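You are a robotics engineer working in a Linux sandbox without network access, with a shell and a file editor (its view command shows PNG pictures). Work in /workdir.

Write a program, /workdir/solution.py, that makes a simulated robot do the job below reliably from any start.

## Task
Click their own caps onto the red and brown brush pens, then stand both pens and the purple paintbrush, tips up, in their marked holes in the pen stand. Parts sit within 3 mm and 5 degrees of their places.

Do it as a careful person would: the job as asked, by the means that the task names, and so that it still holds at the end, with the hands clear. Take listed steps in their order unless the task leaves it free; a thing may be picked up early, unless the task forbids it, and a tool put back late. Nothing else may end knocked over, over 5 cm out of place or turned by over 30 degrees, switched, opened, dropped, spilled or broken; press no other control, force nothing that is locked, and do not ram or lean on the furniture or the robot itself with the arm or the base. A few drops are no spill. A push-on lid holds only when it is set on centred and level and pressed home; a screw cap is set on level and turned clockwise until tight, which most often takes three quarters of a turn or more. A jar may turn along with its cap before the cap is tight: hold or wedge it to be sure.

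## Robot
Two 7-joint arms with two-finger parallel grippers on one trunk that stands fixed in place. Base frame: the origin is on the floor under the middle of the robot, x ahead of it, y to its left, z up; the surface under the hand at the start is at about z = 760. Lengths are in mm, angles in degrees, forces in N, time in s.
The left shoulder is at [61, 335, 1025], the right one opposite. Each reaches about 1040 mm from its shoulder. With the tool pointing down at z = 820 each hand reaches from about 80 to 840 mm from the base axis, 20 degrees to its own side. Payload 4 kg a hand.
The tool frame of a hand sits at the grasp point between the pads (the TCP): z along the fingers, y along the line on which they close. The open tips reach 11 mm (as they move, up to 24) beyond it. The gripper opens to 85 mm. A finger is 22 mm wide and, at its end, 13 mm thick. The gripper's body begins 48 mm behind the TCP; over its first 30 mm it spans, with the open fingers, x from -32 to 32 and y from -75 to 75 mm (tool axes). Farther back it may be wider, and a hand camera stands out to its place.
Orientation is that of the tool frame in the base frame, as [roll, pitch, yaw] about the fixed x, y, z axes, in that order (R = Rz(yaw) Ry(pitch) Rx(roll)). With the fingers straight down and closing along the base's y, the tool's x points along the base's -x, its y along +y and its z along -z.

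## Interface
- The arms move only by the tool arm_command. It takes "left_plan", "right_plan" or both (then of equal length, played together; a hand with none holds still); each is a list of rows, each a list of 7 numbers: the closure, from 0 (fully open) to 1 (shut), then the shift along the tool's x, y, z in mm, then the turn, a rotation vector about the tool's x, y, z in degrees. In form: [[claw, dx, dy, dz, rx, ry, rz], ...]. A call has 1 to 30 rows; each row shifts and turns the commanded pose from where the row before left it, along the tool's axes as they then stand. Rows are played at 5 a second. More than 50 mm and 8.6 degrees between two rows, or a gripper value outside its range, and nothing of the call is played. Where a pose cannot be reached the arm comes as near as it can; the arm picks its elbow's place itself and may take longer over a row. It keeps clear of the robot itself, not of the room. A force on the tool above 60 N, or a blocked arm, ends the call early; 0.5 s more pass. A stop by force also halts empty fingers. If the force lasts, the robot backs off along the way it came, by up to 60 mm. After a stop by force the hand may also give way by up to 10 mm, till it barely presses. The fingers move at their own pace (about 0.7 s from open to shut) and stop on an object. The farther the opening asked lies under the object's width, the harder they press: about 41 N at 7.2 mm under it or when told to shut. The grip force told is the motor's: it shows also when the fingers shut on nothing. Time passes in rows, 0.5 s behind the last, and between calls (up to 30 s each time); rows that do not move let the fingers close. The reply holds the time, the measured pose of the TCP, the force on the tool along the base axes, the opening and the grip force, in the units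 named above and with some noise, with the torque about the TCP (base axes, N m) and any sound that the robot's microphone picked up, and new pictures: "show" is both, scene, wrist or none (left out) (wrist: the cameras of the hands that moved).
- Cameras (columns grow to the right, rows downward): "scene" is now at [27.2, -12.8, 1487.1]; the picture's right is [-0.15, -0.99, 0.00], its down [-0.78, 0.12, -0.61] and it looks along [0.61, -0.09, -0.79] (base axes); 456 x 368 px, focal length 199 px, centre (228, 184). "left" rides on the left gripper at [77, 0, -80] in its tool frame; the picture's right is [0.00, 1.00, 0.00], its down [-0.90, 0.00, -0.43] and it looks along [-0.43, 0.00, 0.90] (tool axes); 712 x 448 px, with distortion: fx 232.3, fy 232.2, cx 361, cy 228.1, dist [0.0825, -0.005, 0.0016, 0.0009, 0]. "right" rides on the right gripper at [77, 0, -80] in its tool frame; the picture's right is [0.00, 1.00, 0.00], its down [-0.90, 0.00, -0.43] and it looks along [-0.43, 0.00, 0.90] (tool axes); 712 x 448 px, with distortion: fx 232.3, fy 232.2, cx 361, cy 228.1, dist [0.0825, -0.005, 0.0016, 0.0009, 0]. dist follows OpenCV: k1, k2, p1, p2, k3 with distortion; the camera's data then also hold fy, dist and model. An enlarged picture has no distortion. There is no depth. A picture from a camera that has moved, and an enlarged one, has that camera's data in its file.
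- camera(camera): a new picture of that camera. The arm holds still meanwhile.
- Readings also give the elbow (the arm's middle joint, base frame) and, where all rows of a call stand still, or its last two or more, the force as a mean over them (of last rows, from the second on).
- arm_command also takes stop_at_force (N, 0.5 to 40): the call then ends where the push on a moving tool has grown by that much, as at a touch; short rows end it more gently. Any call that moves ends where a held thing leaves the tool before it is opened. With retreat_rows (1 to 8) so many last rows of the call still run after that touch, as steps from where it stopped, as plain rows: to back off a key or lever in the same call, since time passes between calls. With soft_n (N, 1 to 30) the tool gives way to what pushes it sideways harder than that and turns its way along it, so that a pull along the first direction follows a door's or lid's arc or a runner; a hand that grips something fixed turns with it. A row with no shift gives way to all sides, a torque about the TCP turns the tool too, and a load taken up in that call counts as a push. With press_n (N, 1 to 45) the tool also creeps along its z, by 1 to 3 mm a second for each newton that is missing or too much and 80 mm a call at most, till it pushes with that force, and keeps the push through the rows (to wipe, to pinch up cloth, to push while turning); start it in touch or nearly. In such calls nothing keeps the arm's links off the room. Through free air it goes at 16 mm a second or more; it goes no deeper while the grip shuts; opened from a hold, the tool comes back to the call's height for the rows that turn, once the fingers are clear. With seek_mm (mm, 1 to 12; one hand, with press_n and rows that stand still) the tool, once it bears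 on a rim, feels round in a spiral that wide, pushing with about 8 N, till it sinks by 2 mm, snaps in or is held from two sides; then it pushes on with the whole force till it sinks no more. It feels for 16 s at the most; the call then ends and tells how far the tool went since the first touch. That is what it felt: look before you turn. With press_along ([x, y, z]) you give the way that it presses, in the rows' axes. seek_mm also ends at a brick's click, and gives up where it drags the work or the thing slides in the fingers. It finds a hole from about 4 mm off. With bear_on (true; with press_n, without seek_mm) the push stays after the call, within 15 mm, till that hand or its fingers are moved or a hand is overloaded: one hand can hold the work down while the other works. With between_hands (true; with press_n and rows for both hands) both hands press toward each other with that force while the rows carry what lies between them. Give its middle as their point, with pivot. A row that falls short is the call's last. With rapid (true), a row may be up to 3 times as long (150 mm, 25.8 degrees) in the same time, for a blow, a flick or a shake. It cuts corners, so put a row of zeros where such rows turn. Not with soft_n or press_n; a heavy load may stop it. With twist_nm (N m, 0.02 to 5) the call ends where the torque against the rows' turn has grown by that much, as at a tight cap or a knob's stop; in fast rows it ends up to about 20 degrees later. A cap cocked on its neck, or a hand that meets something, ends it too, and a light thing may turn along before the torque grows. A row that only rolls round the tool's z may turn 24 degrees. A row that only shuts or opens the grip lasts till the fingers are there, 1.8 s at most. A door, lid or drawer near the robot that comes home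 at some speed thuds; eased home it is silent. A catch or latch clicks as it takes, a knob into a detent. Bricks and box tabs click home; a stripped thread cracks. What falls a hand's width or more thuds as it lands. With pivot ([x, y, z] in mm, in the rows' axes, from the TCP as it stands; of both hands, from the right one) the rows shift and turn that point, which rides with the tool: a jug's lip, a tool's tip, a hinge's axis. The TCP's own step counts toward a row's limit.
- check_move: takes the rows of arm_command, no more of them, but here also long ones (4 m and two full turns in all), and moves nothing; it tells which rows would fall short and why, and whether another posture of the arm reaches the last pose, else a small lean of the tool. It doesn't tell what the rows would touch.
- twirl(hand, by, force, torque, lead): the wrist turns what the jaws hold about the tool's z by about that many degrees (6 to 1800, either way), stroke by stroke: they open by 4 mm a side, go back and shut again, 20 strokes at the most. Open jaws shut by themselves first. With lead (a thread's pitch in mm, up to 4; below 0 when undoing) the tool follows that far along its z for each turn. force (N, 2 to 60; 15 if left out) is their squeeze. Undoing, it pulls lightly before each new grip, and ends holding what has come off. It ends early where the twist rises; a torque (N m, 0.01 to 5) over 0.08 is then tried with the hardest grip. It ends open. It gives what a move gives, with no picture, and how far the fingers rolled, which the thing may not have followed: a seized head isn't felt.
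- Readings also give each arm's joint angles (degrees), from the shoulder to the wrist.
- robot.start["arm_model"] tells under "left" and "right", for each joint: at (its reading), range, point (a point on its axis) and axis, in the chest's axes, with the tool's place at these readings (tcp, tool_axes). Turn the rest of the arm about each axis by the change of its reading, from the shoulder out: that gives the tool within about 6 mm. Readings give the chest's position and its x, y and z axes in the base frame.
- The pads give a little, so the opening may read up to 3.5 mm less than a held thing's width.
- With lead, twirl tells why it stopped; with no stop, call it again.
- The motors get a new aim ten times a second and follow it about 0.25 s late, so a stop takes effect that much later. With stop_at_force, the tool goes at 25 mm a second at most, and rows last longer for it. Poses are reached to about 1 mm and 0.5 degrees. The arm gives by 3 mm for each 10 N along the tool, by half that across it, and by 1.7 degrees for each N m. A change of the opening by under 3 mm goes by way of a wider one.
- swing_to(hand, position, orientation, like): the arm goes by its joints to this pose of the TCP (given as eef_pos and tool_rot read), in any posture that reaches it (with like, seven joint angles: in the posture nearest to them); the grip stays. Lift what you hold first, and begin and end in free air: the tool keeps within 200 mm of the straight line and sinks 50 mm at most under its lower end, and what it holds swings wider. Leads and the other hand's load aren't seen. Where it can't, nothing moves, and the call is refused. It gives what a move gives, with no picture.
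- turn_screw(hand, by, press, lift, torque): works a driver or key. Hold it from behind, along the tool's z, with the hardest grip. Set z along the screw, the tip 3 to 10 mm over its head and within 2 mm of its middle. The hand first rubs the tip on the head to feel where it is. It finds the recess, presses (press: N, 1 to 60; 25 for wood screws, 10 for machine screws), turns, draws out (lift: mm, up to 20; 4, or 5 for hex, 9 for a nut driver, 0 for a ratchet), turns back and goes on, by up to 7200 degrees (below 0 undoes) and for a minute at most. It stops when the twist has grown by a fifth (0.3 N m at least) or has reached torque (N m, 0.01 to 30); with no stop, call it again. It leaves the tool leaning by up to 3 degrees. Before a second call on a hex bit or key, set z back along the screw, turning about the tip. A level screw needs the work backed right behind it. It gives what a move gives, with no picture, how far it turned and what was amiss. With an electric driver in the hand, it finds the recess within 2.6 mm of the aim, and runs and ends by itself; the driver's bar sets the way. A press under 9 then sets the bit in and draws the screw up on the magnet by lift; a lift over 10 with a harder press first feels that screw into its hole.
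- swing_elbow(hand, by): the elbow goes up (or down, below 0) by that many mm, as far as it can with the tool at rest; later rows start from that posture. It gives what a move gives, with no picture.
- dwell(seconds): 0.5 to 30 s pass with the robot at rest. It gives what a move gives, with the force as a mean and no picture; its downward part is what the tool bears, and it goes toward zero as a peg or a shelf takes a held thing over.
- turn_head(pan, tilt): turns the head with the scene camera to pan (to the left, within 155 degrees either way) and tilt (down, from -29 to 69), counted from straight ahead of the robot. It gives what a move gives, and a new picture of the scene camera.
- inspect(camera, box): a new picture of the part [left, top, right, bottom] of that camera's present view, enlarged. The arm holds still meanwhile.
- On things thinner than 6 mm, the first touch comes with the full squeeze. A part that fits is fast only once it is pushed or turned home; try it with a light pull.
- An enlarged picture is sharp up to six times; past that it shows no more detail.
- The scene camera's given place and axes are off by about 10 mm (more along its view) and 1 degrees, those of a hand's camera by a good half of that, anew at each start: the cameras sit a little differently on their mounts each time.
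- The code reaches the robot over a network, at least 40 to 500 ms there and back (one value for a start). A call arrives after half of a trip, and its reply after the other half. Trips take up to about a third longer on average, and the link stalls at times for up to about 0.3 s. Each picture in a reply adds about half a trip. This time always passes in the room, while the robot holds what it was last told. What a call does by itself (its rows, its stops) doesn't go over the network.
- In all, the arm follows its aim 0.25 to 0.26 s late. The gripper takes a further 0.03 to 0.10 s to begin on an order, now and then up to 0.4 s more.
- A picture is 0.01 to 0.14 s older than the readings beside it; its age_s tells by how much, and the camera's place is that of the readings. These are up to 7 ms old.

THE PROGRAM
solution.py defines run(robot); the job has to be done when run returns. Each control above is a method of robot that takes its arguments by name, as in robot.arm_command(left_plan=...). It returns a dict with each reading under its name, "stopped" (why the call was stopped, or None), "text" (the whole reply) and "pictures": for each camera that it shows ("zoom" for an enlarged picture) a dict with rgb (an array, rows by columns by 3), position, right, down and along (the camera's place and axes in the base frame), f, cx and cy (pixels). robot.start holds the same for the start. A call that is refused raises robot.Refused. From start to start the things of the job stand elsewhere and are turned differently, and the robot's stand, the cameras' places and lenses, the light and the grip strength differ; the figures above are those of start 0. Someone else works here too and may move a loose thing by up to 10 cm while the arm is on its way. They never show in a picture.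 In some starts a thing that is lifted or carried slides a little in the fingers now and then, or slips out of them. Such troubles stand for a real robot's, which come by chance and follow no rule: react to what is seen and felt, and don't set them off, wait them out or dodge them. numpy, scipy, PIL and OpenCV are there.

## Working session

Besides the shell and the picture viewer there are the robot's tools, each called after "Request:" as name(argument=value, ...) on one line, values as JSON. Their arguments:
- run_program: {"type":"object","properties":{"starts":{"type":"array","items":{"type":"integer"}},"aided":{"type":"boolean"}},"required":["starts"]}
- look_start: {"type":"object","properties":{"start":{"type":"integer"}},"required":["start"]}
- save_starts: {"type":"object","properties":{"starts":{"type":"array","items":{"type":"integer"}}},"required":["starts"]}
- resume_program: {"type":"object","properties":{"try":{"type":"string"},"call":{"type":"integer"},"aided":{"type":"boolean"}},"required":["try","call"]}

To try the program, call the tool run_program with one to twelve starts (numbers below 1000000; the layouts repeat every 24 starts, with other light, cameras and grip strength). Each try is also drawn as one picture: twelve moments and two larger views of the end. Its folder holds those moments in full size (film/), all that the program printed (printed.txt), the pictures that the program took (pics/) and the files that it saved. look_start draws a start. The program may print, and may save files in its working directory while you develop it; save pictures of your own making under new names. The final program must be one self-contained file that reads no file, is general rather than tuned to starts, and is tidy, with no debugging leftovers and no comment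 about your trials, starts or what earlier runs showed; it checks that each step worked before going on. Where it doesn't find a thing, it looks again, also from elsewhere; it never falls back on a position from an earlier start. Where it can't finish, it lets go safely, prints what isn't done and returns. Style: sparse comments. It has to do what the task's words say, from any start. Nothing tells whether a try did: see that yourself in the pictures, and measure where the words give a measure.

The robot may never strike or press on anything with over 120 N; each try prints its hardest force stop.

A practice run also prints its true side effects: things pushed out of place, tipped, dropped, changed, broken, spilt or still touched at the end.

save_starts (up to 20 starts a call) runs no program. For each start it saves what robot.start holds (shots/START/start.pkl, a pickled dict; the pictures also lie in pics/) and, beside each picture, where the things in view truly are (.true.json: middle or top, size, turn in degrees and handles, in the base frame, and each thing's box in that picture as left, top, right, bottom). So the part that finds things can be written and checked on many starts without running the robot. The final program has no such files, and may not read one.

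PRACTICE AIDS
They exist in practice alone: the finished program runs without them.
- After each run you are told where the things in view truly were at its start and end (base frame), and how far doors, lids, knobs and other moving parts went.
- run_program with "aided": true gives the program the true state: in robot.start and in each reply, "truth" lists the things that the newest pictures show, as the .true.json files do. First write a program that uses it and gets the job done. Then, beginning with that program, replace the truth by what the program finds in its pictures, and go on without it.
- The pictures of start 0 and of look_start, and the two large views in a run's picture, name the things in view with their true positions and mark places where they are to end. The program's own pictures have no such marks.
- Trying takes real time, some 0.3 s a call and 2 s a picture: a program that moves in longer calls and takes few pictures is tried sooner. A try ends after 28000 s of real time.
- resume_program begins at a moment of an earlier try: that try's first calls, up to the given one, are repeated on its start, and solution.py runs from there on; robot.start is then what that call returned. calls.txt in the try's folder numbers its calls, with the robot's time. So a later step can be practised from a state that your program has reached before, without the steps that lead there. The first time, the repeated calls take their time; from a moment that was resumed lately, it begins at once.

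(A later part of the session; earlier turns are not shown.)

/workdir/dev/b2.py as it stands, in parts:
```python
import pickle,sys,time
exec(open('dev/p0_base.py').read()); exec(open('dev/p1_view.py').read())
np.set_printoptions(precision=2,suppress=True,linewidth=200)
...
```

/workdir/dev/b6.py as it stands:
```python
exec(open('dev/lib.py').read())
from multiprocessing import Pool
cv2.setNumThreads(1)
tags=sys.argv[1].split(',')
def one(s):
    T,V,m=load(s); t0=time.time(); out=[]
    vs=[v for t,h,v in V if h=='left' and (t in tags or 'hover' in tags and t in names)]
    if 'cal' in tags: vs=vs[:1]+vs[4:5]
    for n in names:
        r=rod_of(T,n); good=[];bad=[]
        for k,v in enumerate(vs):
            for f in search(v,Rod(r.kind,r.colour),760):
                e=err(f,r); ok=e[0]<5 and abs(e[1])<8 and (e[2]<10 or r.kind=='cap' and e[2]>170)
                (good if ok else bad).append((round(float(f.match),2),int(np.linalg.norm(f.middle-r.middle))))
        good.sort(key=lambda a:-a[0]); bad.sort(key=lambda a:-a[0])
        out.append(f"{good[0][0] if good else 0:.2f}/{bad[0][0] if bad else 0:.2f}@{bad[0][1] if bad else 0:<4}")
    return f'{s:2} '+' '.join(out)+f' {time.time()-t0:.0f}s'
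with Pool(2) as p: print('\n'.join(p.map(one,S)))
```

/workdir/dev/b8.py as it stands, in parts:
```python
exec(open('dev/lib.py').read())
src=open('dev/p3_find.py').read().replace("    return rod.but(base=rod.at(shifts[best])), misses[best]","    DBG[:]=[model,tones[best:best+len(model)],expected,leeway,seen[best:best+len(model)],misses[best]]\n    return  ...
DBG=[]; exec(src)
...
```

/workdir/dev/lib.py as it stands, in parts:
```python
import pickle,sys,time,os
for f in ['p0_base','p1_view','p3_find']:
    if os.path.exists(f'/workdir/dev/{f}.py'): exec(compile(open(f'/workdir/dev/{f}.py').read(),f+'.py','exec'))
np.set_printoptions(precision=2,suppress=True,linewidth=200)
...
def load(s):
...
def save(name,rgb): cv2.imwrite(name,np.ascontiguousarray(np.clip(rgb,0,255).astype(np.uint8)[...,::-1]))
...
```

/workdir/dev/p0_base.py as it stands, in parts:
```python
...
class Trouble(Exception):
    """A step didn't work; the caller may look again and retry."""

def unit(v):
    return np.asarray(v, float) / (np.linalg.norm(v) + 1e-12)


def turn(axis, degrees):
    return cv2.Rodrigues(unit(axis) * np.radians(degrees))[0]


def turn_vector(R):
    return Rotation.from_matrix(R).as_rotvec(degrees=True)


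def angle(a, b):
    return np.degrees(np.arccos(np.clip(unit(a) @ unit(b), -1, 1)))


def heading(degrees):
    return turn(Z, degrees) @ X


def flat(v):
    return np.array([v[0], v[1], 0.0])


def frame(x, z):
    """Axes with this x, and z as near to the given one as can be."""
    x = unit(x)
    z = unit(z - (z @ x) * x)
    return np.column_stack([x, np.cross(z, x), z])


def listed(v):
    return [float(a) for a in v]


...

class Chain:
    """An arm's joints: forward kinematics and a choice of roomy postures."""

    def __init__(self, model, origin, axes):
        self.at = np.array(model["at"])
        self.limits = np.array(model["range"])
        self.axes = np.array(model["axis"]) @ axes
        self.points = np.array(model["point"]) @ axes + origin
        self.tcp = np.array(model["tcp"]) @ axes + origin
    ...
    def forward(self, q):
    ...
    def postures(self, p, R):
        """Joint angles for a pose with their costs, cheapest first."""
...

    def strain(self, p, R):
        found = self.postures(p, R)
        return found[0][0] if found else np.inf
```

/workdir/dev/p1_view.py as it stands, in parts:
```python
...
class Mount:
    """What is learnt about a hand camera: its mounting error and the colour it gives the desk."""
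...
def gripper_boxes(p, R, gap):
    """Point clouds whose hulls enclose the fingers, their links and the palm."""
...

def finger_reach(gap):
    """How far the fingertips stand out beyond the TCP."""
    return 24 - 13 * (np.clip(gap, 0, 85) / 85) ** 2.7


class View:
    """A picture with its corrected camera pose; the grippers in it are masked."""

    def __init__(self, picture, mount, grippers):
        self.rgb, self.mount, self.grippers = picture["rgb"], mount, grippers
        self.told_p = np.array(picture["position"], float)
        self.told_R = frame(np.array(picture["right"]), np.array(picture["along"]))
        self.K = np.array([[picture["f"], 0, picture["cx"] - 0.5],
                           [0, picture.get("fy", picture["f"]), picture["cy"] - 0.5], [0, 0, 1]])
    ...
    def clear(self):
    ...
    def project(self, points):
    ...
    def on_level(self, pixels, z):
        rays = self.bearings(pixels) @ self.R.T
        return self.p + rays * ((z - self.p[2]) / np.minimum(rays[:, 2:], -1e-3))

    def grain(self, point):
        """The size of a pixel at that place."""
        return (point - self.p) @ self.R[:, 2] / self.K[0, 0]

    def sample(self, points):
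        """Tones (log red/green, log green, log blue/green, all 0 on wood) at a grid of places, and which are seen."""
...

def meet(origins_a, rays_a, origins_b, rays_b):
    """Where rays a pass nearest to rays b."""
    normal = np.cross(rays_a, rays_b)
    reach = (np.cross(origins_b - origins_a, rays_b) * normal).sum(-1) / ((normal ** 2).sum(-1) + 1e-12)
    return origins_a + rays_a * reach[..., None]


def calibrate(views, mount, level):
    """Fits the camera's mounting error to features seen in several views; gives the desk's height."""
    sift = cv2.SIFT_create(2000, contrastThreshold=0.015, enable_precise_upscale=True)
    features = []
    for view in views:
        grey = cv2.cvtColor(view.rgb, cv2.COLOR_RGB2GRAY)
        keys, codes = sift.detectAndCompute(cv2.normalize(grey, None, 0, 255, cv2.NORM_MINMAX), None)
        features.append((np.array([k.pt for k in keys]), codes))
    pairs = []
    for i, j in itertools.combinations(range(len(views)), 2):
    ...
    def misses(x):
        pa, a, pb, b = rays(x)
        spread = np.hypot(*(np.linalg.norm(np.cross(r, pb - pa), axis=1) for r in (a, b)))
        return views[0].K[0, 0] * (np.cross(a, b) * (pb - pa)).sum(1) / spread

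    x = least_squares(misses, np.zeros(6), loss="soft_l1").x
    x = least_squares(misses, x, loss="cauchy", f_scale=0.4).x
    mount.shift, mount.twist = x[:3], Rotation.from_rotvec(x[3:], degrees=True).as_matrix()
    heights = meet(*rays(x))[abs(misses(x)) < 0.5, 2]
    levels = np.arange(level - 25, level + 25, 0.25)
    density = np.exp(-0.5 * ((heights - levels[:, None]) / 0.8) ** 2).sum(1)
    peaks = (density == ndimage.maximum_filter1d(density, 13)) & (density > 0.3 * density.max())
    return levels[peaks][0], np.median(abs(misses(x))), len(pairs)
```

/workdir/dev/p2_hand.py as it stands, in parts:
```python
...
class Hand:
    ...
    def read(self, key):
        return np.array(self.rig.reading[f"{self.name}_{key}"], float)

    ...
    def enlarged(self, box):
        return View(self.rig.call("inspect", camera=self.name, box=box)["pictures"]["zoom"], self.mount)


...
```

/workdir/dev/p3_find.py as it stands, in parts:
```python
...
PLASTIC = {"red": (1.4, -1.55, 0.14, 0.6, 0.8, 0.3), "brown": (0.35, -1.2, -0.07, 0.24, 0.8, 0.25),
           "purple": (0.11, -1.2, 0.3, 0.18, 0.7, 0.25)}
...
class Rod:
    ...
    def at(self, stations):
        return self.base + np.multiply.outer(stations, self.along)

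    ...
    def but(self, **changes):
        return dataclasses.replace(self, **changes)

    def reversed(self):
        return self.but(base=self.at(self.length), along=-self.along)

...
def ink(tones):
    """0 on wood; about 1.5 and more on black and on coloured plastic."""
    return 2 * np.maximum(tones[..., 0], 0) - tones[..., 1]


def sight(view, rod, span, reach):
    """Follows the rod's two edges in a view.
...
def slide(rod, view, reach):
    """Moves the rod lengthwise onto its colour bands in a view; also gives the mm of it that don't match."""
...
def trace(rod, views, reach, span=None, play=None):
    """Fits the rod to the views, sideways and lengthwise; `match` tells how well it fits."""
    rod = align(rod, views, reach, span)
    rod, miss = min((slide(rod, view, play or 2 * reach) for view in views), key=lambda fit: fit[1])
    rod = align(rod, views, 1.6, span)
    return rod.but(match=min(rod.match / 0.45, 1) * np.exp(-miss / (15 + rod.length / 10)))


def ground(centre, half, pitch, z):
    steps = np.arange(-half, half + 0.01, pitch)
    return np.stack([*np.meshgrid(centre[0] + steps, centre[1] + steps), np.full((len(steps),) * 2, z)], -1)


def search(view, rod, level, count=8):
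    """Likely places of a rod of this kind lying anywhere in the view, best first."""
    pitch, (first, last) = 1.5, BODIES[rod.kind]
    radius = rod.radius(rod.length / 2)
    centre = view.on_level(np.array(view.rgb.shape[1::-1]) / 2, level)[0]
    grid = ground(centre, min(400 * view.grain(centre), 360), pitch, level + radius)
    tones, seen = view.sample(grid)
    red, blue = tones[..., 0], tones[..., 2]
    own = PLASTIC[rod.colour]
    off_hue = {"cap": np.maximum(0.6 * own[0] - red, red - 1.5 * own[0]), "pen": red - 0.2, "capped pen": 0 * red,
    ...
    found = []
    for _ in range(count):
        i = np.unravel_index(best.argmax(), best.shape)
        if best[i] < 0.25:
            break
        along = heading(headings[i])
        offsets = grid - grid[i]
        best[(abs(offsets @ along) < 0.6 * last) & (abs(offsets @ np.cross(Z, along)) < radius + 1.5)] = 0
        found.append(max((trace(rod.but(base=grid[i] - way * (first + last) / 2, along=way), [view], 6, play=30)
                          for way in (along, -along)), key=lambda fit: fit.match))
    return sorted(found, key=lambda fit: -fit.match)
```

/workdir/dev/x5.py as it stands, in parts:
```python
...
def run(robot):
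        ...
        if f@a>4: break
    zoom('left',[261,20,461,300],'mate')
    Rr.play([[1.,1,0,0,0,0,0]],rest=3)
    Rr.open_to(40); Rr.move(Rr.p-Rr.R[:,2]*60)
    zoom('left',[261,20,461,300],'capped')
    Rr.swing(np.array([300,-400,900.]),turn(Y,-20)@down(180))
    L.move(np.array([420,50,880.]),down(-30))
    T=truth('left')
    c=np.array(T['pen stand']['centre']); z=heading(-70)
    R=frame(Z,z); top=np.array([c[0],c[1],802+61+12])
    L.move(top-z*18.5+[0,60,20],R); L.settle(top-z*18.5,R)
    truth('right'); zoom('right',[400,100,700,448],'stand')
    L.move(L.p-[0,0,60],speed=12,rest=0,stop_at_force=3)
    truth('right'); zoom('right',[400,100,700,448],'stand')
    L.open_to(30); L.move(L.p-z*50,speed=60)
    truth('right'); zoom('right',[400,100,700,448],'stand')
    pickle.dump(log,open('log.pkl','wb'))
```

```bash
cd /workdir && cat > dev/b9.py <<'EOF'
exec(open('dev/lib.py').read())
ims=[]
for s in [0,1,7,12,16,21]:
    T,V,m=load(s); c=np.array(T['pen stand']['centre'])
    vs=[v for t,h,v in V if h=='right' and t in('cal','tile')]
    g=ground(c,80,.5,802.)
    v=min((v for v in vs if v.sample(g)[1][100:220,100:220].mean()>.9),key=lambda v:v.grain(c))
    t,se=v.sample(g); rr=lambda dy:np.linalg.norm(g[...,:2]-c[:2]-[0,dy],axis=-1)
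    print(s,[np.median(t[(rr(dy)>a)&(rr(dy)<b)],0) for dy,a,b in[(-42,9,13),(0,9,13),(42,9,13),(0,17,21)]])
    v=[v for t,h,v in V if h=='left' and t=='cal'][[0,6][s%2]]
    g=ground([500,100],350,2,760.); t,se=v.sample(g); ts=cv2.GaussianBlur(t,(0,0),1)
    rgb=t+np.array([.14,5.15,-.18]); rgb[...,::2]+=rgb[...,1:2]; rgb=np.exp(rgb)-8
    d=np.hypot(np.minimum(ts[...,0],0)/.06+np.maximum(ts[...,0],0)/.11,np.maximum(ts[...,2],0)/.11+np.minimum(ts[...,2],0)/.22)+np.maximum(-ts[...,1]-.5,0)/.3
    ims.append(np.vstack([rgb*(.4+.6*se[...,None]),np.repeat((np.clip(d,0,2)*127)[...,None],3,2)*(.4+.6*se[...,None])]))
save('m.png',cv2.resize(np.hstack(ims),None,fx=.85,fy=.85,interpolation=cv2.INTER_AREA))
EOF
python3 dev/b9.py
```

```text
0 [array([ 0.43, -1.1 ,  0.83], dtype=float32), array([ 0.38, -1.22, -0.1 ], dtype=float32), array([ 1.47, -1.62,  0.12], dtype=float32), array([-0.1 ,  0.24,  0.08], dtype=float32)]
1 [array([ 0.42, -1.08,  0.79], dtype=float32), array([ 0.34, -1.19, -0.1 ], dtype=float32), array([ 1.31, -1.55,  0.06], dtype=float32), array([-0.1 ,  0.23,  0.08], dtype=float32)]
7 [array([ 0.4 , -1.13,  0.79], dtype=float32), array([ 0.36, -1.26, -0.07], dtype=float32), array([ 1.42, -1.63,  0.14], dtype=float32), array([-0.09,  0.18,  0.08], dtype=float32)]
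12 [array([ 0.42, -1.05,  0.83], dtype=float32), array([ 0.38, -1.18, -0.09], dtype=float32), array([ 1.47, -1.58,  0.15], dtype=float32), array([-0.09,  0.29,  0.08], dtype=float32)]
16 [array([ 0.39, -1.02,  0.78], dtype=float32), array([ 0.31, -1.12, -0.06], dtype=float32), array([ 1.29, -1.45,  0.12], dtype=float32), array([-0.09,  0.28,  0.08], dtype=float32)]
21 [array([ 0.37, -0.96,  0.75], dtype=float32), array([ 0.33, -1.1 , -0.05], dtype=float32), array([ 1.37, -1.48,  0.12], dtype=float32), array([-0.11,  0.29,  0.09], dtype=float32)]
```

View /workdir/m.png

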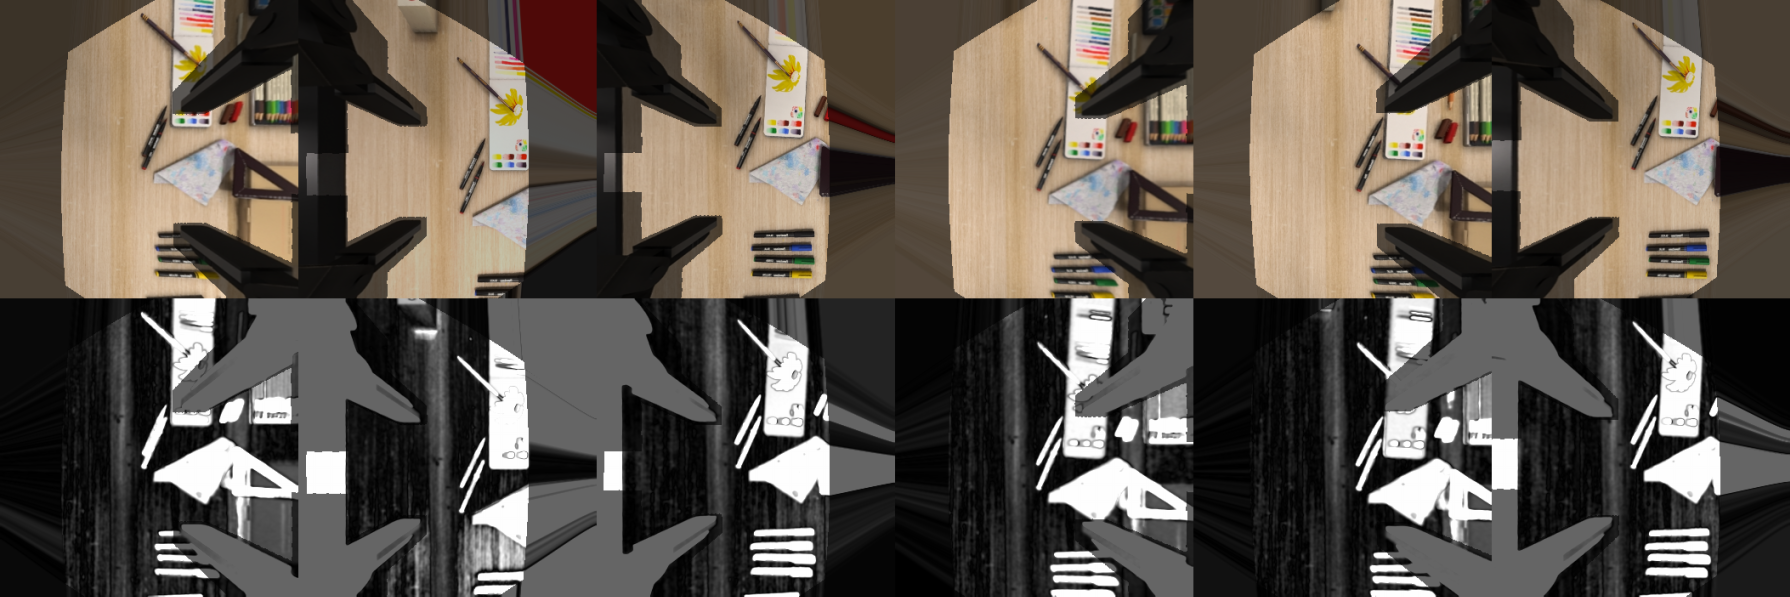

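```bash
cd /workdir && python3 - <<'EOF'
s=open('dev/p3_find.py').read()
s=s.replace('''    return rod.but(match=min(rod.match / 0.45, 1) * np.exp(-miss / (15 + rod.length / 10)))''',
'''    return rod.but(match=min(rod.match / 0.45, 1) * np.exp(-miss / (55 if rod.kind == "paintbrush" else 28)))''')
s=s.replace('''    """Likely places of a rod of this kind lying anywhere in the view, best first."""''','''    """Likely places of this rod lying anywhere in the view, best first."""''')
s=s.replace('''        found.append(max((trace(rod.but(base=grid[i] - way * (first + last) / 2, along=way), [view], 6, play=30)
                          for way in (along, -along)), key=lambda fit: fit.match))
''','''        fit = max((trace(rod.but(base=grid[i] - way * (first + last) / 2, along=way), [view], 6, play=30)
                   for way in (along, -along)), key=lambda fit: fit.match)
        if rod.kind == "pen":
            twin = fit.but(colour="red" if rod.colour == "brown" else "brown")
            pointed = sight(view, fit, (110, 127), 0.8)[2] > 0.25
            if not pointed or slide(twin, view, 3)[1] < slide(fit, view, 3)[1]:
                fit.match *= 0.6
        found.append(fit)
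''')
s+='''

def hollowness(view, cap):
    """How much darker than its side the cap's forward end looks."""
    across = unit(np.cross(cap.along, Z))
    up = np.cross(across, cap.along)
    a, b = (offsets[..., None] for offsets in np.meshgrid(*[np.linspace(-2, 2, 7)] * 2))
    end, side = (np.median(view.sample(points)[0][..., :2].sum(-1)) for points in (
        cap.at(cap.length) + a * across + (b + 1) * up, cap.at(36) + 3 * a * cap.along + 1.5 * b * across + 5.5 * up))
    return side - end


def clutter(view, points):
    """Where a level grid of places shows something other than bare wood, and which of them are seen."""
    tones, seen = view.sample(points)
    red, green, blue = np.moveaxis(cv2.GaussianBlur(tones, (0, 0), 0.8), -1, 0)
    strange = np.hypot(red / 0.12, blue / np.where(blue > 0, 0.11, 0.26)) + np.maximum(-green - 0.7, 0) / 0.3
    return (strange > 1) & seen, seen


# ---------------------------------------------------------------- pen stand

RINGS = {"red": PLASTIC["red"], "brown": PLASTIC["brown"], "purple": (0.41, -1.05, 0.8, 0.3, 0.8, 0.35)}
RING_RADIUS, STAND_HEIGHT = 14.2, 42


def likeness_to(tones, finish):
    return np.exp(-(((tones - np.float32(finish[:3])) / np.float32(finish[3:])) ** 2).sum(-1) ** 2)


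def find_rings(view, top):
    """The centres of the stand's three marked holes by colour, or None."""
    pitch = 1.5
    centre = view.on_level(np.array(view.rgb.shape[1::-1]) / 2, top)[0]
    grid = ground(centre, min(400 * view.grain(centre), 360), pitch, top)
    tones, seen = view.sample(grid)
    r = np.linalg.norm(ground([0, 0], 21, pitch, 0), axis=-1)
    ring, surround = ((low < r) & (r < high) for low, high in ((9, 13), (16, 20)))
    light = cv2.filter2D(np.float32(ink(tones) < 0.5), -1, surround / surround.sum())
    choices = []
    for finish in RINGS.values():
        score = cv2.filter2D(likeness_to(tones, finish) * seen, -1, ring / ring.sum()) * light
        peaks = (score == ndimage.maximum_filter(score, 15)) & (score > 0.3)
        choices.append(sorted(zip(score[peaks], grid[peaks]), key=lambda peak: -peak[0])[:5])
    best, found = 0, None
    for triple in itertools.product(*choices):
        scores, centres = zip(*triple)
        near, second, far = sorted(np.linalg.norm(a - b) for a, b in itertools.combinations(centres, 2))
        if 34 < near and second < 50 and near + second - far < 1.5 and sum(scores) > best:
            best, found = sum(scores), dict(zip(RINGS, centres))
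    return found


def fit_ring(view, centre, colour):
    """A ring's centre from its outer edge, on the level given."""
    spokes = np.array([heading(degrees) for degrees in range(0, 360, 4)])
    for reach in (5, 1.5):
        radii = RING_RADIUS + np.arange(-reach, reach + 0.01, 0.1)
        tones, seen = view.sample(centre + spokes[:, None] * radii[:, None])
        slope = ndimage.gaussian_filter1d(np.exp(-0.5 * ink(tones)), 4, axis=1, order=1) * seen
        own = likeness_to(view.sample(centre + spokes[:, None] * (radii[:, None] - 2))[0], RINGS[colour])
        strength = slope * own
        clean = strength.max(1) > 0.5 * np.percentile(strength.max(1), 75)
        if clean.sum() < 35 or strength.max() < 0.01:
            raise Trouble(f"the {colour} ring can't be made out")
        edge = (spokes * radii[strength.argmax(1)][:, None])[clean, :2]
        x = least_squares(lambda x: np.linalg.norm(edge - x[:2], axis=1) - x[2], [0, 0, RING_RADIUS],
                          loss="soft_l1" if reach > 2 else "cauchy", f_scale=0.2).x
        centre = centre + [x[0], x[1], 0]
    return centre
'''
open('dev/p3_find.py','w').write(s)
EOF
cat > dev/b10.py <<'EOF'
exec(open('dev/lib.py').read().replace("'exec'))","'exec'))"))
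exec(open('dev/p3_find.py').read().replace("        centre = centre + [x[0], x[1], 0]","        centre = centre + [x[0], x[1], 0]; RR.append(x[2])"))
for s in S:
    T,V,m=load(s); c=np.array(T['pen stand']['centre']); o=[]; RR=[]; n=0
    for t,h,v in V:
        f=find_rings(v,802.)
        if f:
            try: o.append(np.array([fit_ring(v,f[k],k)-c for k in f])[:,:2].ravel())
            except Trouble as e: n+=1
    o=np.array(o); print(s,len(o),n,np.median(o,0),o.std(0),np.median(RR[1::2]).round(2))
EOF
export OMP_NUM_THREADS=1 OPENBLAS_NUM_THREADS=1; python3 dev/b10.py;  python3 dev/b6.py hover > /tmp/a; python3 dev/b6.py tile > /tmp/b; paste /tmp/a /tmp/b | tr -s ' ' | cut -d' ' -f1-5,8-12
```

```text
0 3 0 [ -0.07  42.24  -0.09   0.26  -0.14 -41.66] [0.09 0.13 0.08 0.12 0.09 0.11] 13.99
1 5 0 [ -0.73  41.7   -0.87  -0.43  -1.07 -42.47] [0.27 0.3  0.27 0.32 0.3  0.36] 13.7
2 5 0 [ -0.01  42.42  -0.1    0.52  -0.22 -41.51] [0.13 0.32 0.13 0.33 0.15 0.32] 14.13
5 6 0 [  0.01  41.36   0.24  -0.78   0.46 -42.88] [0.49 0.23 0.5  0.21 0.51 0.21] 13.92
6 6 0 [ -0.58  41.15  -0.38  -0.83  -0.16 -42.82] [0.67 0.79 0.66 0.85 0.59 0.87] 13.96
7 3 0 [ -0.43  41.92  -0.29   0.06  -0.15 -41.81] [0.62 0.19 0.6  0.19 0.58 0.22] 14.19
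11 6 0 [ -0.    42.82  -0.23   0.98  -0.42 -40.9 ] [0.3  0.57 0.35 0.58 0.38 0.64] 14.13
12 6 0 [  0.68  42.21   0.79   0.27   0.88 -41.69] [0.37 0.33 0.39 0.39 0.35 0.4 ] 14.06
13 3 0 [  0.19  42.4    0.27   0.55   0.28 -41.24] [0.5  0.19 0.52 0.2  0.51 0.21] 14.0
15 6 0 [  0.13  41.21   0.23  -0.58   0.38 -42.49] [0.31 0.12 0.25 0.21 0.24 0.21] 13.88
16 5 0 [ -0.62  41.84  -0.72  -0.23  -0.83 -42.31] [0.36 0.18 0.45 0.23 0.44 0.25] 13.83
21 3 0 [ -0.24  42.96  -0.34   1.05  -0.43 -40.79] [0.23 0.14 0.21 0.18 0.23 0.26] 13.74
 0 0.80/0.34@29 0.63/0.30@31 0.72/0.28@25 11s	 0 0.87/0.30@305 0.36/0.52@290 0.67/0.18@422
 1 0.85/0.34@52 0.38/0.32@54 0.69/0.18@195 13s	 1 0.77/0.29@52 0.72/0.29@55 0.83/0.23@251
 2 0.85/0.36@28 0.84/0.32@25 0.75/0.15@187 12s	 2 0.40/0.27@225 0.31/0.46@292 0.89/0.15@269
 5 0.90/0.39@41 0.44/0.34@42 0.75/0.16@190 13s	 5 0.78/0.24@228 0.20/0.31@42 0.91/0.18@268
 6 0.80/0.34@52 0.37/0.30@53 0.73/0.20@17 11s	 6 0.82/0.34@52 0.90/0.30@54 0.61/0.13@235
 7 0.89/0.38@52 0.42/0.31@50 0.76/0.15@228 12s	 7 0.89/0.37@52 0.96/0.32@51 0.86/0.19@398
11 0.94/0.34@53 0.38/0.32@52 0.76/0.15@76 0.97/0.16@215 0.94/0.34@53 0.88/0.44@276 0.85/0.15@210 0.57/0.20@86 0.99/0.14@72
12 0.85/0.39@53 0.43/0.32@53 0.73/0.16@120 0.94/0.19@199 0.38/0.26@226 0.17/0.43@275 0.91/0.12@270 0.95/0.75@9 0.97/0.30@8
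13 0.85/0.36@53 0.40/0.33@274 0.75/0.12@227 0.93/0.11@192 0.91/0.37@54 0.95/0.31@53 0.83/0.22@398 0.89/0.18@86 0.97/0.21@171
15 0.82/0.36@54 0.39/0.31@53 0.77/0.19@119 0.95/0.23@127 0.86/0.34@54 0.97/0.35@276 0.81/0.12@239 0.70/0.19@86 0.68/0.19@199
16 0.89/0.37@53 0.41/0.31@54 0.75/0.20@189 0.98/0.34@128 0.82/0.36@52 0.93/0.37@412 0.85/0.10@204 0.99/0.17@84 0.99/0.15@70
21 0.84/0.33@53 0.36/0.31@53 0.71/0.17@119 0.90/0.16@130 0.86/0.35@53 0.89/0.46@273 0.74/0.20@398 0.80/0.19@86 0.97/0.22@147
```

```bash
cd /workdir && sed -i 's/RING_RADIUS, STAND_HEIGHT = 14.2, 42/RING_RADIUS, STAND_HEIGHT = 14, 42/' dev/p3_find.py && python3 - <<'EOF'
s=open('dev/p0_base.py').read()
s=s.replace('''def listed(v):''','''def downward(x, pitch=0):
    """Tool axes with the fingers down and the camera toward x; a positive pitch points them forward."""
    return frame(flat(x), -Z) @ turn(Y, pitch)


def listed(v):''')
s=s.replace('''    def strain(self, p, R):
        found = self.postures(p, R)
        return found[0][0] if found else np.inf
''','''    def balls(self, q, gap):
        """Spheres (x, y, z, radius) that cover the gripper, its camera, the wrist and the forearm."""
        p, R, points, _ = self.forward(q)
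        half = gap / 2
        fingers = [(0, side * y, z, r) for side in (-1, 1) for y, z, r in (
            (half + 6, finger_reach(gap) - 10, 13), (half + 7, -6, 14), (half + 12, -24, 17),
            (half + 18, -42, 20), (half / 2 + 30, -65, 22))]
        balls = np.array(fingers + [(0, 0, -85, 42), (77, 0, -82, 22), (45, 0, -105, 28)]
                         + [(0, 0, z, 48) for z in (-130, -180, -230, -280)], float)
        balls[:, :3] = p + balls[:, :3] @ R.T
        return np.vstack([balls, np.column_stack([np.linspace(points[5], points[3], 6), np.full(6, 55)])])
''')
s=s.replace('''class Chain:''','''def finger_reach(gap):
    """How far the fingertips stand out beyond the TCP."""
    return 24 - 13 * (np.clip(gap, 0, 85) / 85) ** 2.7


class Chain:''')
open('dev/p0_base.py','w').write(s)
s=open('dev/p1_view.py').read()
a=s.index('def finger_reach'); b=s.index('class View:')
s=s[:a]+s[b:]
s=s.replace('''    return levels[peaks][0], np.median(abs(misses(x))), len(pairs)''','''    level = levels[peaks][0]
    samples = [view.sample(ground(view.p, 300, 6, level)) for view in views]
    mount.wood = mount.wood + np.median(np.vstack([tones[seen] for tones, seen in samples]), 0)
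    return level''')
s=s.replace('''"""Fits the camera's mounting error to features seen in several views; gives the desk's height."""''','''"""Fits a camera's mounting error and colour cast to several views of the desk; gives the desk's height."""''')
s=s.replace('''def meet(''','''def ground(centre, half, pitch, z):
    steps = np.arange(-half, half + 0.01, pitch)
    return np.stack([*np.meshgrid(centre[0] + steps, centre[1] + steps), np.full((len(steps),) * 2, z)], -1)


def meet(''')
open('dev/p1_view.py','w').write(s)
s=open('dev/p3_find.py').read()
a=s.index('def ground('); b=s.index('def search(')
s=s[:a]+s[b:]
s=s.replace('''    def reversed(self):''','''    def carried(self, p, R):
        """The rod after a turn by R and a shift by p."""
        return self.but(base=p + R @ self.base, along=R @ self.along)

    def reversed(self):''')
open('dev/p3_find.py','w').write(s)
EOF
cat > dev/p4_hand.py <<'EOF'


# ---------------------------------------------------------------- hands

class Rig:
    """The robot with its latest readings, and what its hands have to keep clear of."""

    def __init__(self, robot):
        self.robot, self.reading = robot, dict(robot.start)
        self.level = 760.0
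        self.obstacles = np.zeros((0, 4))
        self.hands = [Hand(self, name) for name in ("left", "right")]

    def call(self, control, **arguments):
        reply = getattr(self.robot, control)(**arguments)
        self.reading.update(reply)
        return reply

    def view(self, picture, hand):
        return View(picture, hand.mount, [box for h in self.hands for box in gripper_boxes(h.p, h.R, h.gap)])


class Hand:
    """One arm with its gripper and camera. `load` is the rod that it holds, in the tool's frame."""

    def __init__(self, rig, name):
        start = rig.reading
        self.rig, self.name, self.closure, self.load = rig, name, 0.0, None
        self.chain = Chain(start["arm_model"][name], np.array(start["chest position"]),
                           np.array(start["chest axes"]))
        self.mount = Mount()
        self.lens = dict(start["pictures"][name])
        self.lens["position"] = np.array(self.lens["position"]) - self.p
        self.lens.update({key: self.R.T @ self.lens[key] for key in ("position", "right", "along")})

    def read(self, key):
        return np.array(self.rig.reading[f"{self.name}_{key}"], float)

    @property
    def p(self):
        return self.read("eef_pos")

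    @property
    def R(self):
        return Rotation.from_euler("xyz", self.read("tool_rot"), degrees=True).as_matrix()

    @property
    def q(self):
        return self.read("joint angles")

    @property
    def gap(self):
        return float(self.read("finger_gap"))

    @property
    def held(self):
        return self.load.carried(self.p, self.R)

    def note(self, rod):
        """Remembers where the held rod sits in the fingers."""
        self.load = rod.carried(-self.R.T @ self.p, self.R.T)

    def check_load(self):
        if self.load and self.gap < 3:
            lost, self.load = self.held, None
            raise Dropped(lost)

    # planning

    def posture(self, p, R):
        """The best joint angles for a pose and their cost, which is infinite if it's out of reach."""
        found = [(cost + abs(q - self.q).max() / 150, q) for cost, q in self.chain.postures(p, R)]
        return min(found, key=lambda entry: entry[0], default=(np.inf, None))

    def clearance(self, q, gap=None, others=True):
        """How far the hand and its load would keep from the desk, the stand and the other arm."""
        balls = self.chain.balls(q, self.gap if gap is None else gap)
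        if self.load:
            rod = self.load.carried(*self.chain.forward(q)[:2])
            balls = np.vstack([balls, np.column_stack([rod.at(np.linspace(0, rod.length, 9)), np.full(9, 7)])])
        things = np.vstack([self.rig.obstacles] + [hand.chain.balls(hand.q, hand.gap) for hand in self.rig.hands
                                                   if others and hand is not self])
        gaps = np.linalg.norm(balls[:, None, :3] - things[:, :3], axis=-1) - balls[:, 3:] - things[:, 3]
        return gaps.min(initial=500), (balls[:, 2] - balls[:, 3]).min() - self.rig.level

    def leg(self, start, end, depth=3):
        """Postures up to `end` between which the joints keep the tool near a straight line."""
        (a, *_), (b, *_), (middle, R, *_) = (self.chain.forward(q) for q in (start, end, (start + end) / 2))
        if depth and np.linalg.norm(middle - (a + b) / 2) > 12:
            found = [q for _, q in self.chain.postures((a + b) / 2, R)]
            q = min(found, key=lambda q: abs(q - (start + end) / 2).max(), default=None)
            if q is not None and abs(q - (start + end) / 2).max() < 45:
                return self.leg(start, q, depth - 1) + self.leg(q, end, depth - 1)
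        return [end]

    def route(self, goal, headroom):
        """Postures on the way to the goal, no higher than it takes to keep clear."""
        ends = [self.chain.forward(q)[:2] for q in (self.q, goal)]
        wanted = np.min([self.clearance(self.q), self.clearance(goal), (30, headroom)], 0) - 5
        best = None
        for altitude in self.rig.level + np.array([0, 90, 150, 210, 280]):
            raised = [min((q for _, q in self.chain.postures(np.array([*p[:2], altitude]), R)),
                          key=lambda q: abs(q - near).max(), default=None)
                      for (p, R), near in zip(ends, (self.q, goal)) if p[2] < altitude - 10]
            stops = [self.q] + [q for q in raised if q is not None] + [goal]
            path = [q for a, b in zip(stops, stops[1:]) for q in self.leg(a, b)]
            room = np.min([self.clearance(q) for a, b in zip([self.q] + path, path)
                           for q in np.linspace(a, b, 2 + int(abs(b - a).max() / 4))], 0)
            lack = (wanted - room).max()
            if best is None or lack < best[0]:
                best = lack, path
            if lack <= 0:
                break
        if best[0] > 20:
            raise Trouble(f"no clear way for the {self.name} hand")
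        return best[1]

    # moving

    def swing(self, p, R, like=None):
        """A short move by the joints, which ends more exactly than rows do."""
        try:
            reply = self.rig.call("swing_to", hand=self.name, position=listed(p),
                                  orientation=listed(Rotation.from_matrix(R).as_euler("xyz", degrees=True)),
                                  like=listed(self.q if like is None else like))
            stopped = reply["stopped"]
        except self.rig.robot.Refused:
            stopped = self.move(p, R)
        self.check_load()
        if stopped or np.linalg.norm(self.p - p) > 8:
            raise Trouble(f"the {self.name} hand didn't get there: {stopped}")

    def travel(self, p, R, headroom=40):
        goal = self.posture(p, R)[1]
        if goal is None:
            raise Trouble(f"a pose is out of the {self.name} hand's reach")
        for q in self.route(goal, headroom)[:-1]:
            self.swing(*self.chain.forward(q)[:2], q)
        self.swing(p, R, goal)

    def move(self, p, R=None, speed=100, rest=0, **options):
        """A straight move by rows; gives the reason if it was cut short."""
        shift = p - self.p
        spin = np.zeros(3) if R is None else turn_vector(self.R.T @ R)
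        count = int(np.ceil(max(5 * np.linalg.norm(shift) / speed, np.linalg.norm(spin) / 8, 1)))
        axes = (self.R @ turn(spin, np.linalg.norm(spin) * k / count) for k in range(count))
        return self.play([[*A.T @ shift / count, *spin / count] for A in axes] + [[0] * 6] * rest, **options)

    def play(self, steps, **options):
        rows = [listed([self.closure, *step]) for step in steps]
        for i in range(0, len(rows), 30):
            reply = self.rig.call("arm_command", **{self.name + "_plan": rows[i:i + 30]}, **options)
            self.check_load()
            if reply["stopped"] or "out of reach" in reply["text"]:
                return reply["stopped"] or "out of reach"
        return None

    def open_to(self, gap):
        closure = float(np.clip(1 - gap / 85, 0, 1))
        if closure != self.closure:
            self.closure, self.load = closure, None
            self.play([[0] * 6] * 2)

    def park(self):
        side = self.chain.side
        self.travel(np.array([330, side * 480, self.rig.level + 270]), downward(heading(180 + side * 20)), 110)

    # looking

    def picture(self, points=None):
        """The camera's whole view, or the part round these places enlarged."""
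        if points is None:
            return self.rig.view(self.rig.call("camera", camera=self.name)["pictures"][self.name], self)
        whole = dict(self.lens, **{key: self.R @ self.lens[key] for key in ("position", "right", "along")})
        whole["position"] = whole["position"] + self.p
        pixels = View(whole, self.mount, []).project(points)
        size = np.array(whole["rgb"].shape[1::-1])
        low = np.clip(pixels.min(0) - 12, 0, size - 70)
        high = np.clip(pixels.max(0) + 12, low + 70, size)
        reply = self.rig.call("inspect", camera=self.name, box=[int(v) for v in (*low, *high)])
        return self.rig.view(reply["pictures"]["zoom"], self)

    def vantage(self, target, distance, outlooks, aims=((-0.17, 0, 1),), headroom=100):
        """The cheapest pose that puts the camera at that distance from the target, along one of the outlooks."""
        eye = self.lens["position"]
        options = []
        for outlook, aim, roll in itertools.product(outlooks, map(unit, aims), range(0, 360, 30)):
            R = frame(-outlook, heading(roll)) @ frame(aim, X).T
            p = target + distance * outlook - R @ eye
            cost, q = self.posture(p, R)
            if q is not None:
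                options.append((cost + (angle(R[:, 2], -Z) / 30) ** 2, p, R, q))
        for cost, p, R, q in sorted(options, key=lambda option: option[0]):
            if (np.array(self.clearance(q, 85)) > (25, headroom)).all():
                return cost, p, R
        return np.inf, None, None

    def look_from(self, target, distance, outlooks, **options):
        cost, p, R = self.vantage(target, distance, outlooks, **options)
        if p is None:
            raise Trouble(f"the {self.name} hand can't get a view")
        self.open_to(85)
        self.travel(p, R, options.get("headroom", 100))
EOF
python3 - <<'EOF'
s=open('/workdir/dev/p0_base.py').read()
s=s.replace('''def unit(v):''','''class Dropped(Trouble):
    def __init__(self, rod):
        super().__init__(f"the {rod} slipped out of the fingers")
        self.rod = rod


def unit(v):''')
open('/workdir/dev/p0_base.py','w').write(s)
EOF
rm dev/p2_hand.py; sed -i "s/'p3_find'\]/'p3_find','p4_hand','p5_job']/" dev/lib.py
cat > dev/c1.py <<'EOF'
exec(open('dev/lib.py').read())
class Fake: 
    start=pickle.load(open('shots/0/start.pkl','rb'))
rig=Rig(Fake); L,R=rig.hands
print(L.chain.limits.tolist(), {k:L.lens[k] for k in('position','right','along')})
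def strain(h,p,Rm):
    f=h.chain.postures(p,Rm); return f[0] if f else (np.inf,np.zeros(7))
print('V pose')
for x,y in [(400,40),(400,100),(430,40),(370,40),(400,-20)]:
  o=[]
  for hd in (15,0,-15,-30,-45):
    a=heading(hd); m=np.array([x,y,810.])
    RL=turn(a,-45)@downward(a); RR=turn(a,45)@downward(-a)
    o.append((hd,round(strain(L,m-a*36-RL[:,2]*18.5,RL)[0],1),round(strain(R,m+a*75-RR[:,2]*17,RR)[0],1),round(strain(R,m+a*33-RR[:,2]*17,RR)[0],1)))
  print(x,y,[tuple(map(float,t)) for t in o])
print('stand')
for x,y in [(400,-382),(450,-330),(400,-98),(450,-200)]:
  for pitch in (20,):
    o=[]
    for hd in (-120,-105,-90,-75,-60,-45):
        Rm=frame(Z,heading(hd))@turn(Y,-pitch); c,q=strain(L,np.array([x,y,885.])-Rm[:,2]*18,Rm); o.append((hd,round(float(c),1)))
        if hd==-75: qq=q
    print(x,y,pitch,o,qq.round())
for hd in(0,-45,-75): print(hd,strain(L,np.array([380,200,800.]),downward(heading(hd),-20)))
print(downward(X,-20))
t0=time.time(); print(L.vantage(np.array([746,64,765.]),220,[Z,unit([-.3,0,1]),unit([-.6,0,1])]),time.time()-t0)
EOF
python3 dev/c1.py
```

```text
[[-175.0, 175.0], [-126.0, 126.0], [-175.0, 175.0], [2.0, 145.0], [-175.0, 175.0], [-117.0, 117.0], [-175.0, 175.0]] {'position': array([ 76.6,   0.8, -79.5]), 'right': array([ 0.,  1., -0.]), 'along': array([-0.43,  0.  ,  0.9 ])}
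V pose
400 40 [(15.0, inf, 0.0, 0.0), (0.0, 1.7, 0.1, 0.1), (-15.0, 0.0, 0.2, 0.6), (-30.0, 0.0, 1.3, 2.6), (-45.0, 0.0, 3.5, 3.8)]
400 100 [(15.0, inf, 0.1, 0.0), (0.0, 2.0, 0.1, 0.1), (-15.0, 0.1, 0.3, 0.3), (-30.0, 0.0, 0.5, 0.9), (-45.0, 0.0, 1.4, 1.3)]
430 40 [(15.0, 3.0, 0.1, 0.0), (0.0, 0.7, 0.0, 0.1), (-15.0, 0.0, 0.2, 0.2), (-30.0, 0.0, 0.5, 1.3), (-45.0, 0.0, 2.1, 2.5)]
370 40 [(15.0, inf, 0.0, 0.0), (0.0, 3.3, 0.1, 0.2), (-15.0, 0.5, 0.5, 1.5), (-30.0, 0.0, 2.8, 4.2), (-45.0, 0.0, inf, inf)]
400 -20 [(15.0, 3.3, 0.0, 0.0), (0.0, 1.1, 0.0, 0.1), (-15.0, 0.0, 0.3, 1.2), (-30.0, 0.0, 2.2, 4.0), (-45.0, 0.0, inf, inf)]
stand
400 -382 20 [(-120, 0.0), (-105, 0.0), (-90, 0.4), (-75, 1.3), (-60, 1.0), (-45, 0.0)] [  73.   56.   24.   98. -152.   51.  147.]
450 -330 20 [(-120, 0.0), (-105, 0.0), (-90, 0.2), (-75, 1.0), (-60, 2.4), (-45, 0.0)] [  57.   54.   12.  100. -145.   52.  155.]
400 -98 20 [(-120, 0.0), (-105, 0.0), (-90, 3.1), (-75, 2.5), (-60, inf), (-45, inf)] [  -1.   55.  -38.  136. -143.   52. -152.]
450 -200 20 [(-120, 0.0), (-105, 0.0), (-90, 0.9), (-75, 0.4), (-60, 3.5), (-45, 0.7)] [   5.   60.  -48.  118. -155.   37. -147.]
0 (np.float64(0.015625), array([ -2.76,  42.89, -29.81, 106.09,  14.67,  55.12, -33.83]))
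-45 (np.float64(0.015625), array([  7.66,  42.86, -29.83, 106.18,  27.63,  59.29,  -8.32]))
-75 (np.float64(0.015625), array([ 12.61,  41.  , -30.99, 111.5 ,  38.1 ,  56.69,   6.75]))
[[ 0.94  0.   -0.34]
 [ 0.   -1.    0.  ]
 [-0.34  0.   -0.94]]
(np.float64(0.4641392516179211), array([760.41,  95.42, 903.78]), array([[-0.86, -0.49,  0.15],
       [-0.51,  0.86, -0.09],
       [-0.08, -0.15, -0.99]])) 0.11929965019226074
```

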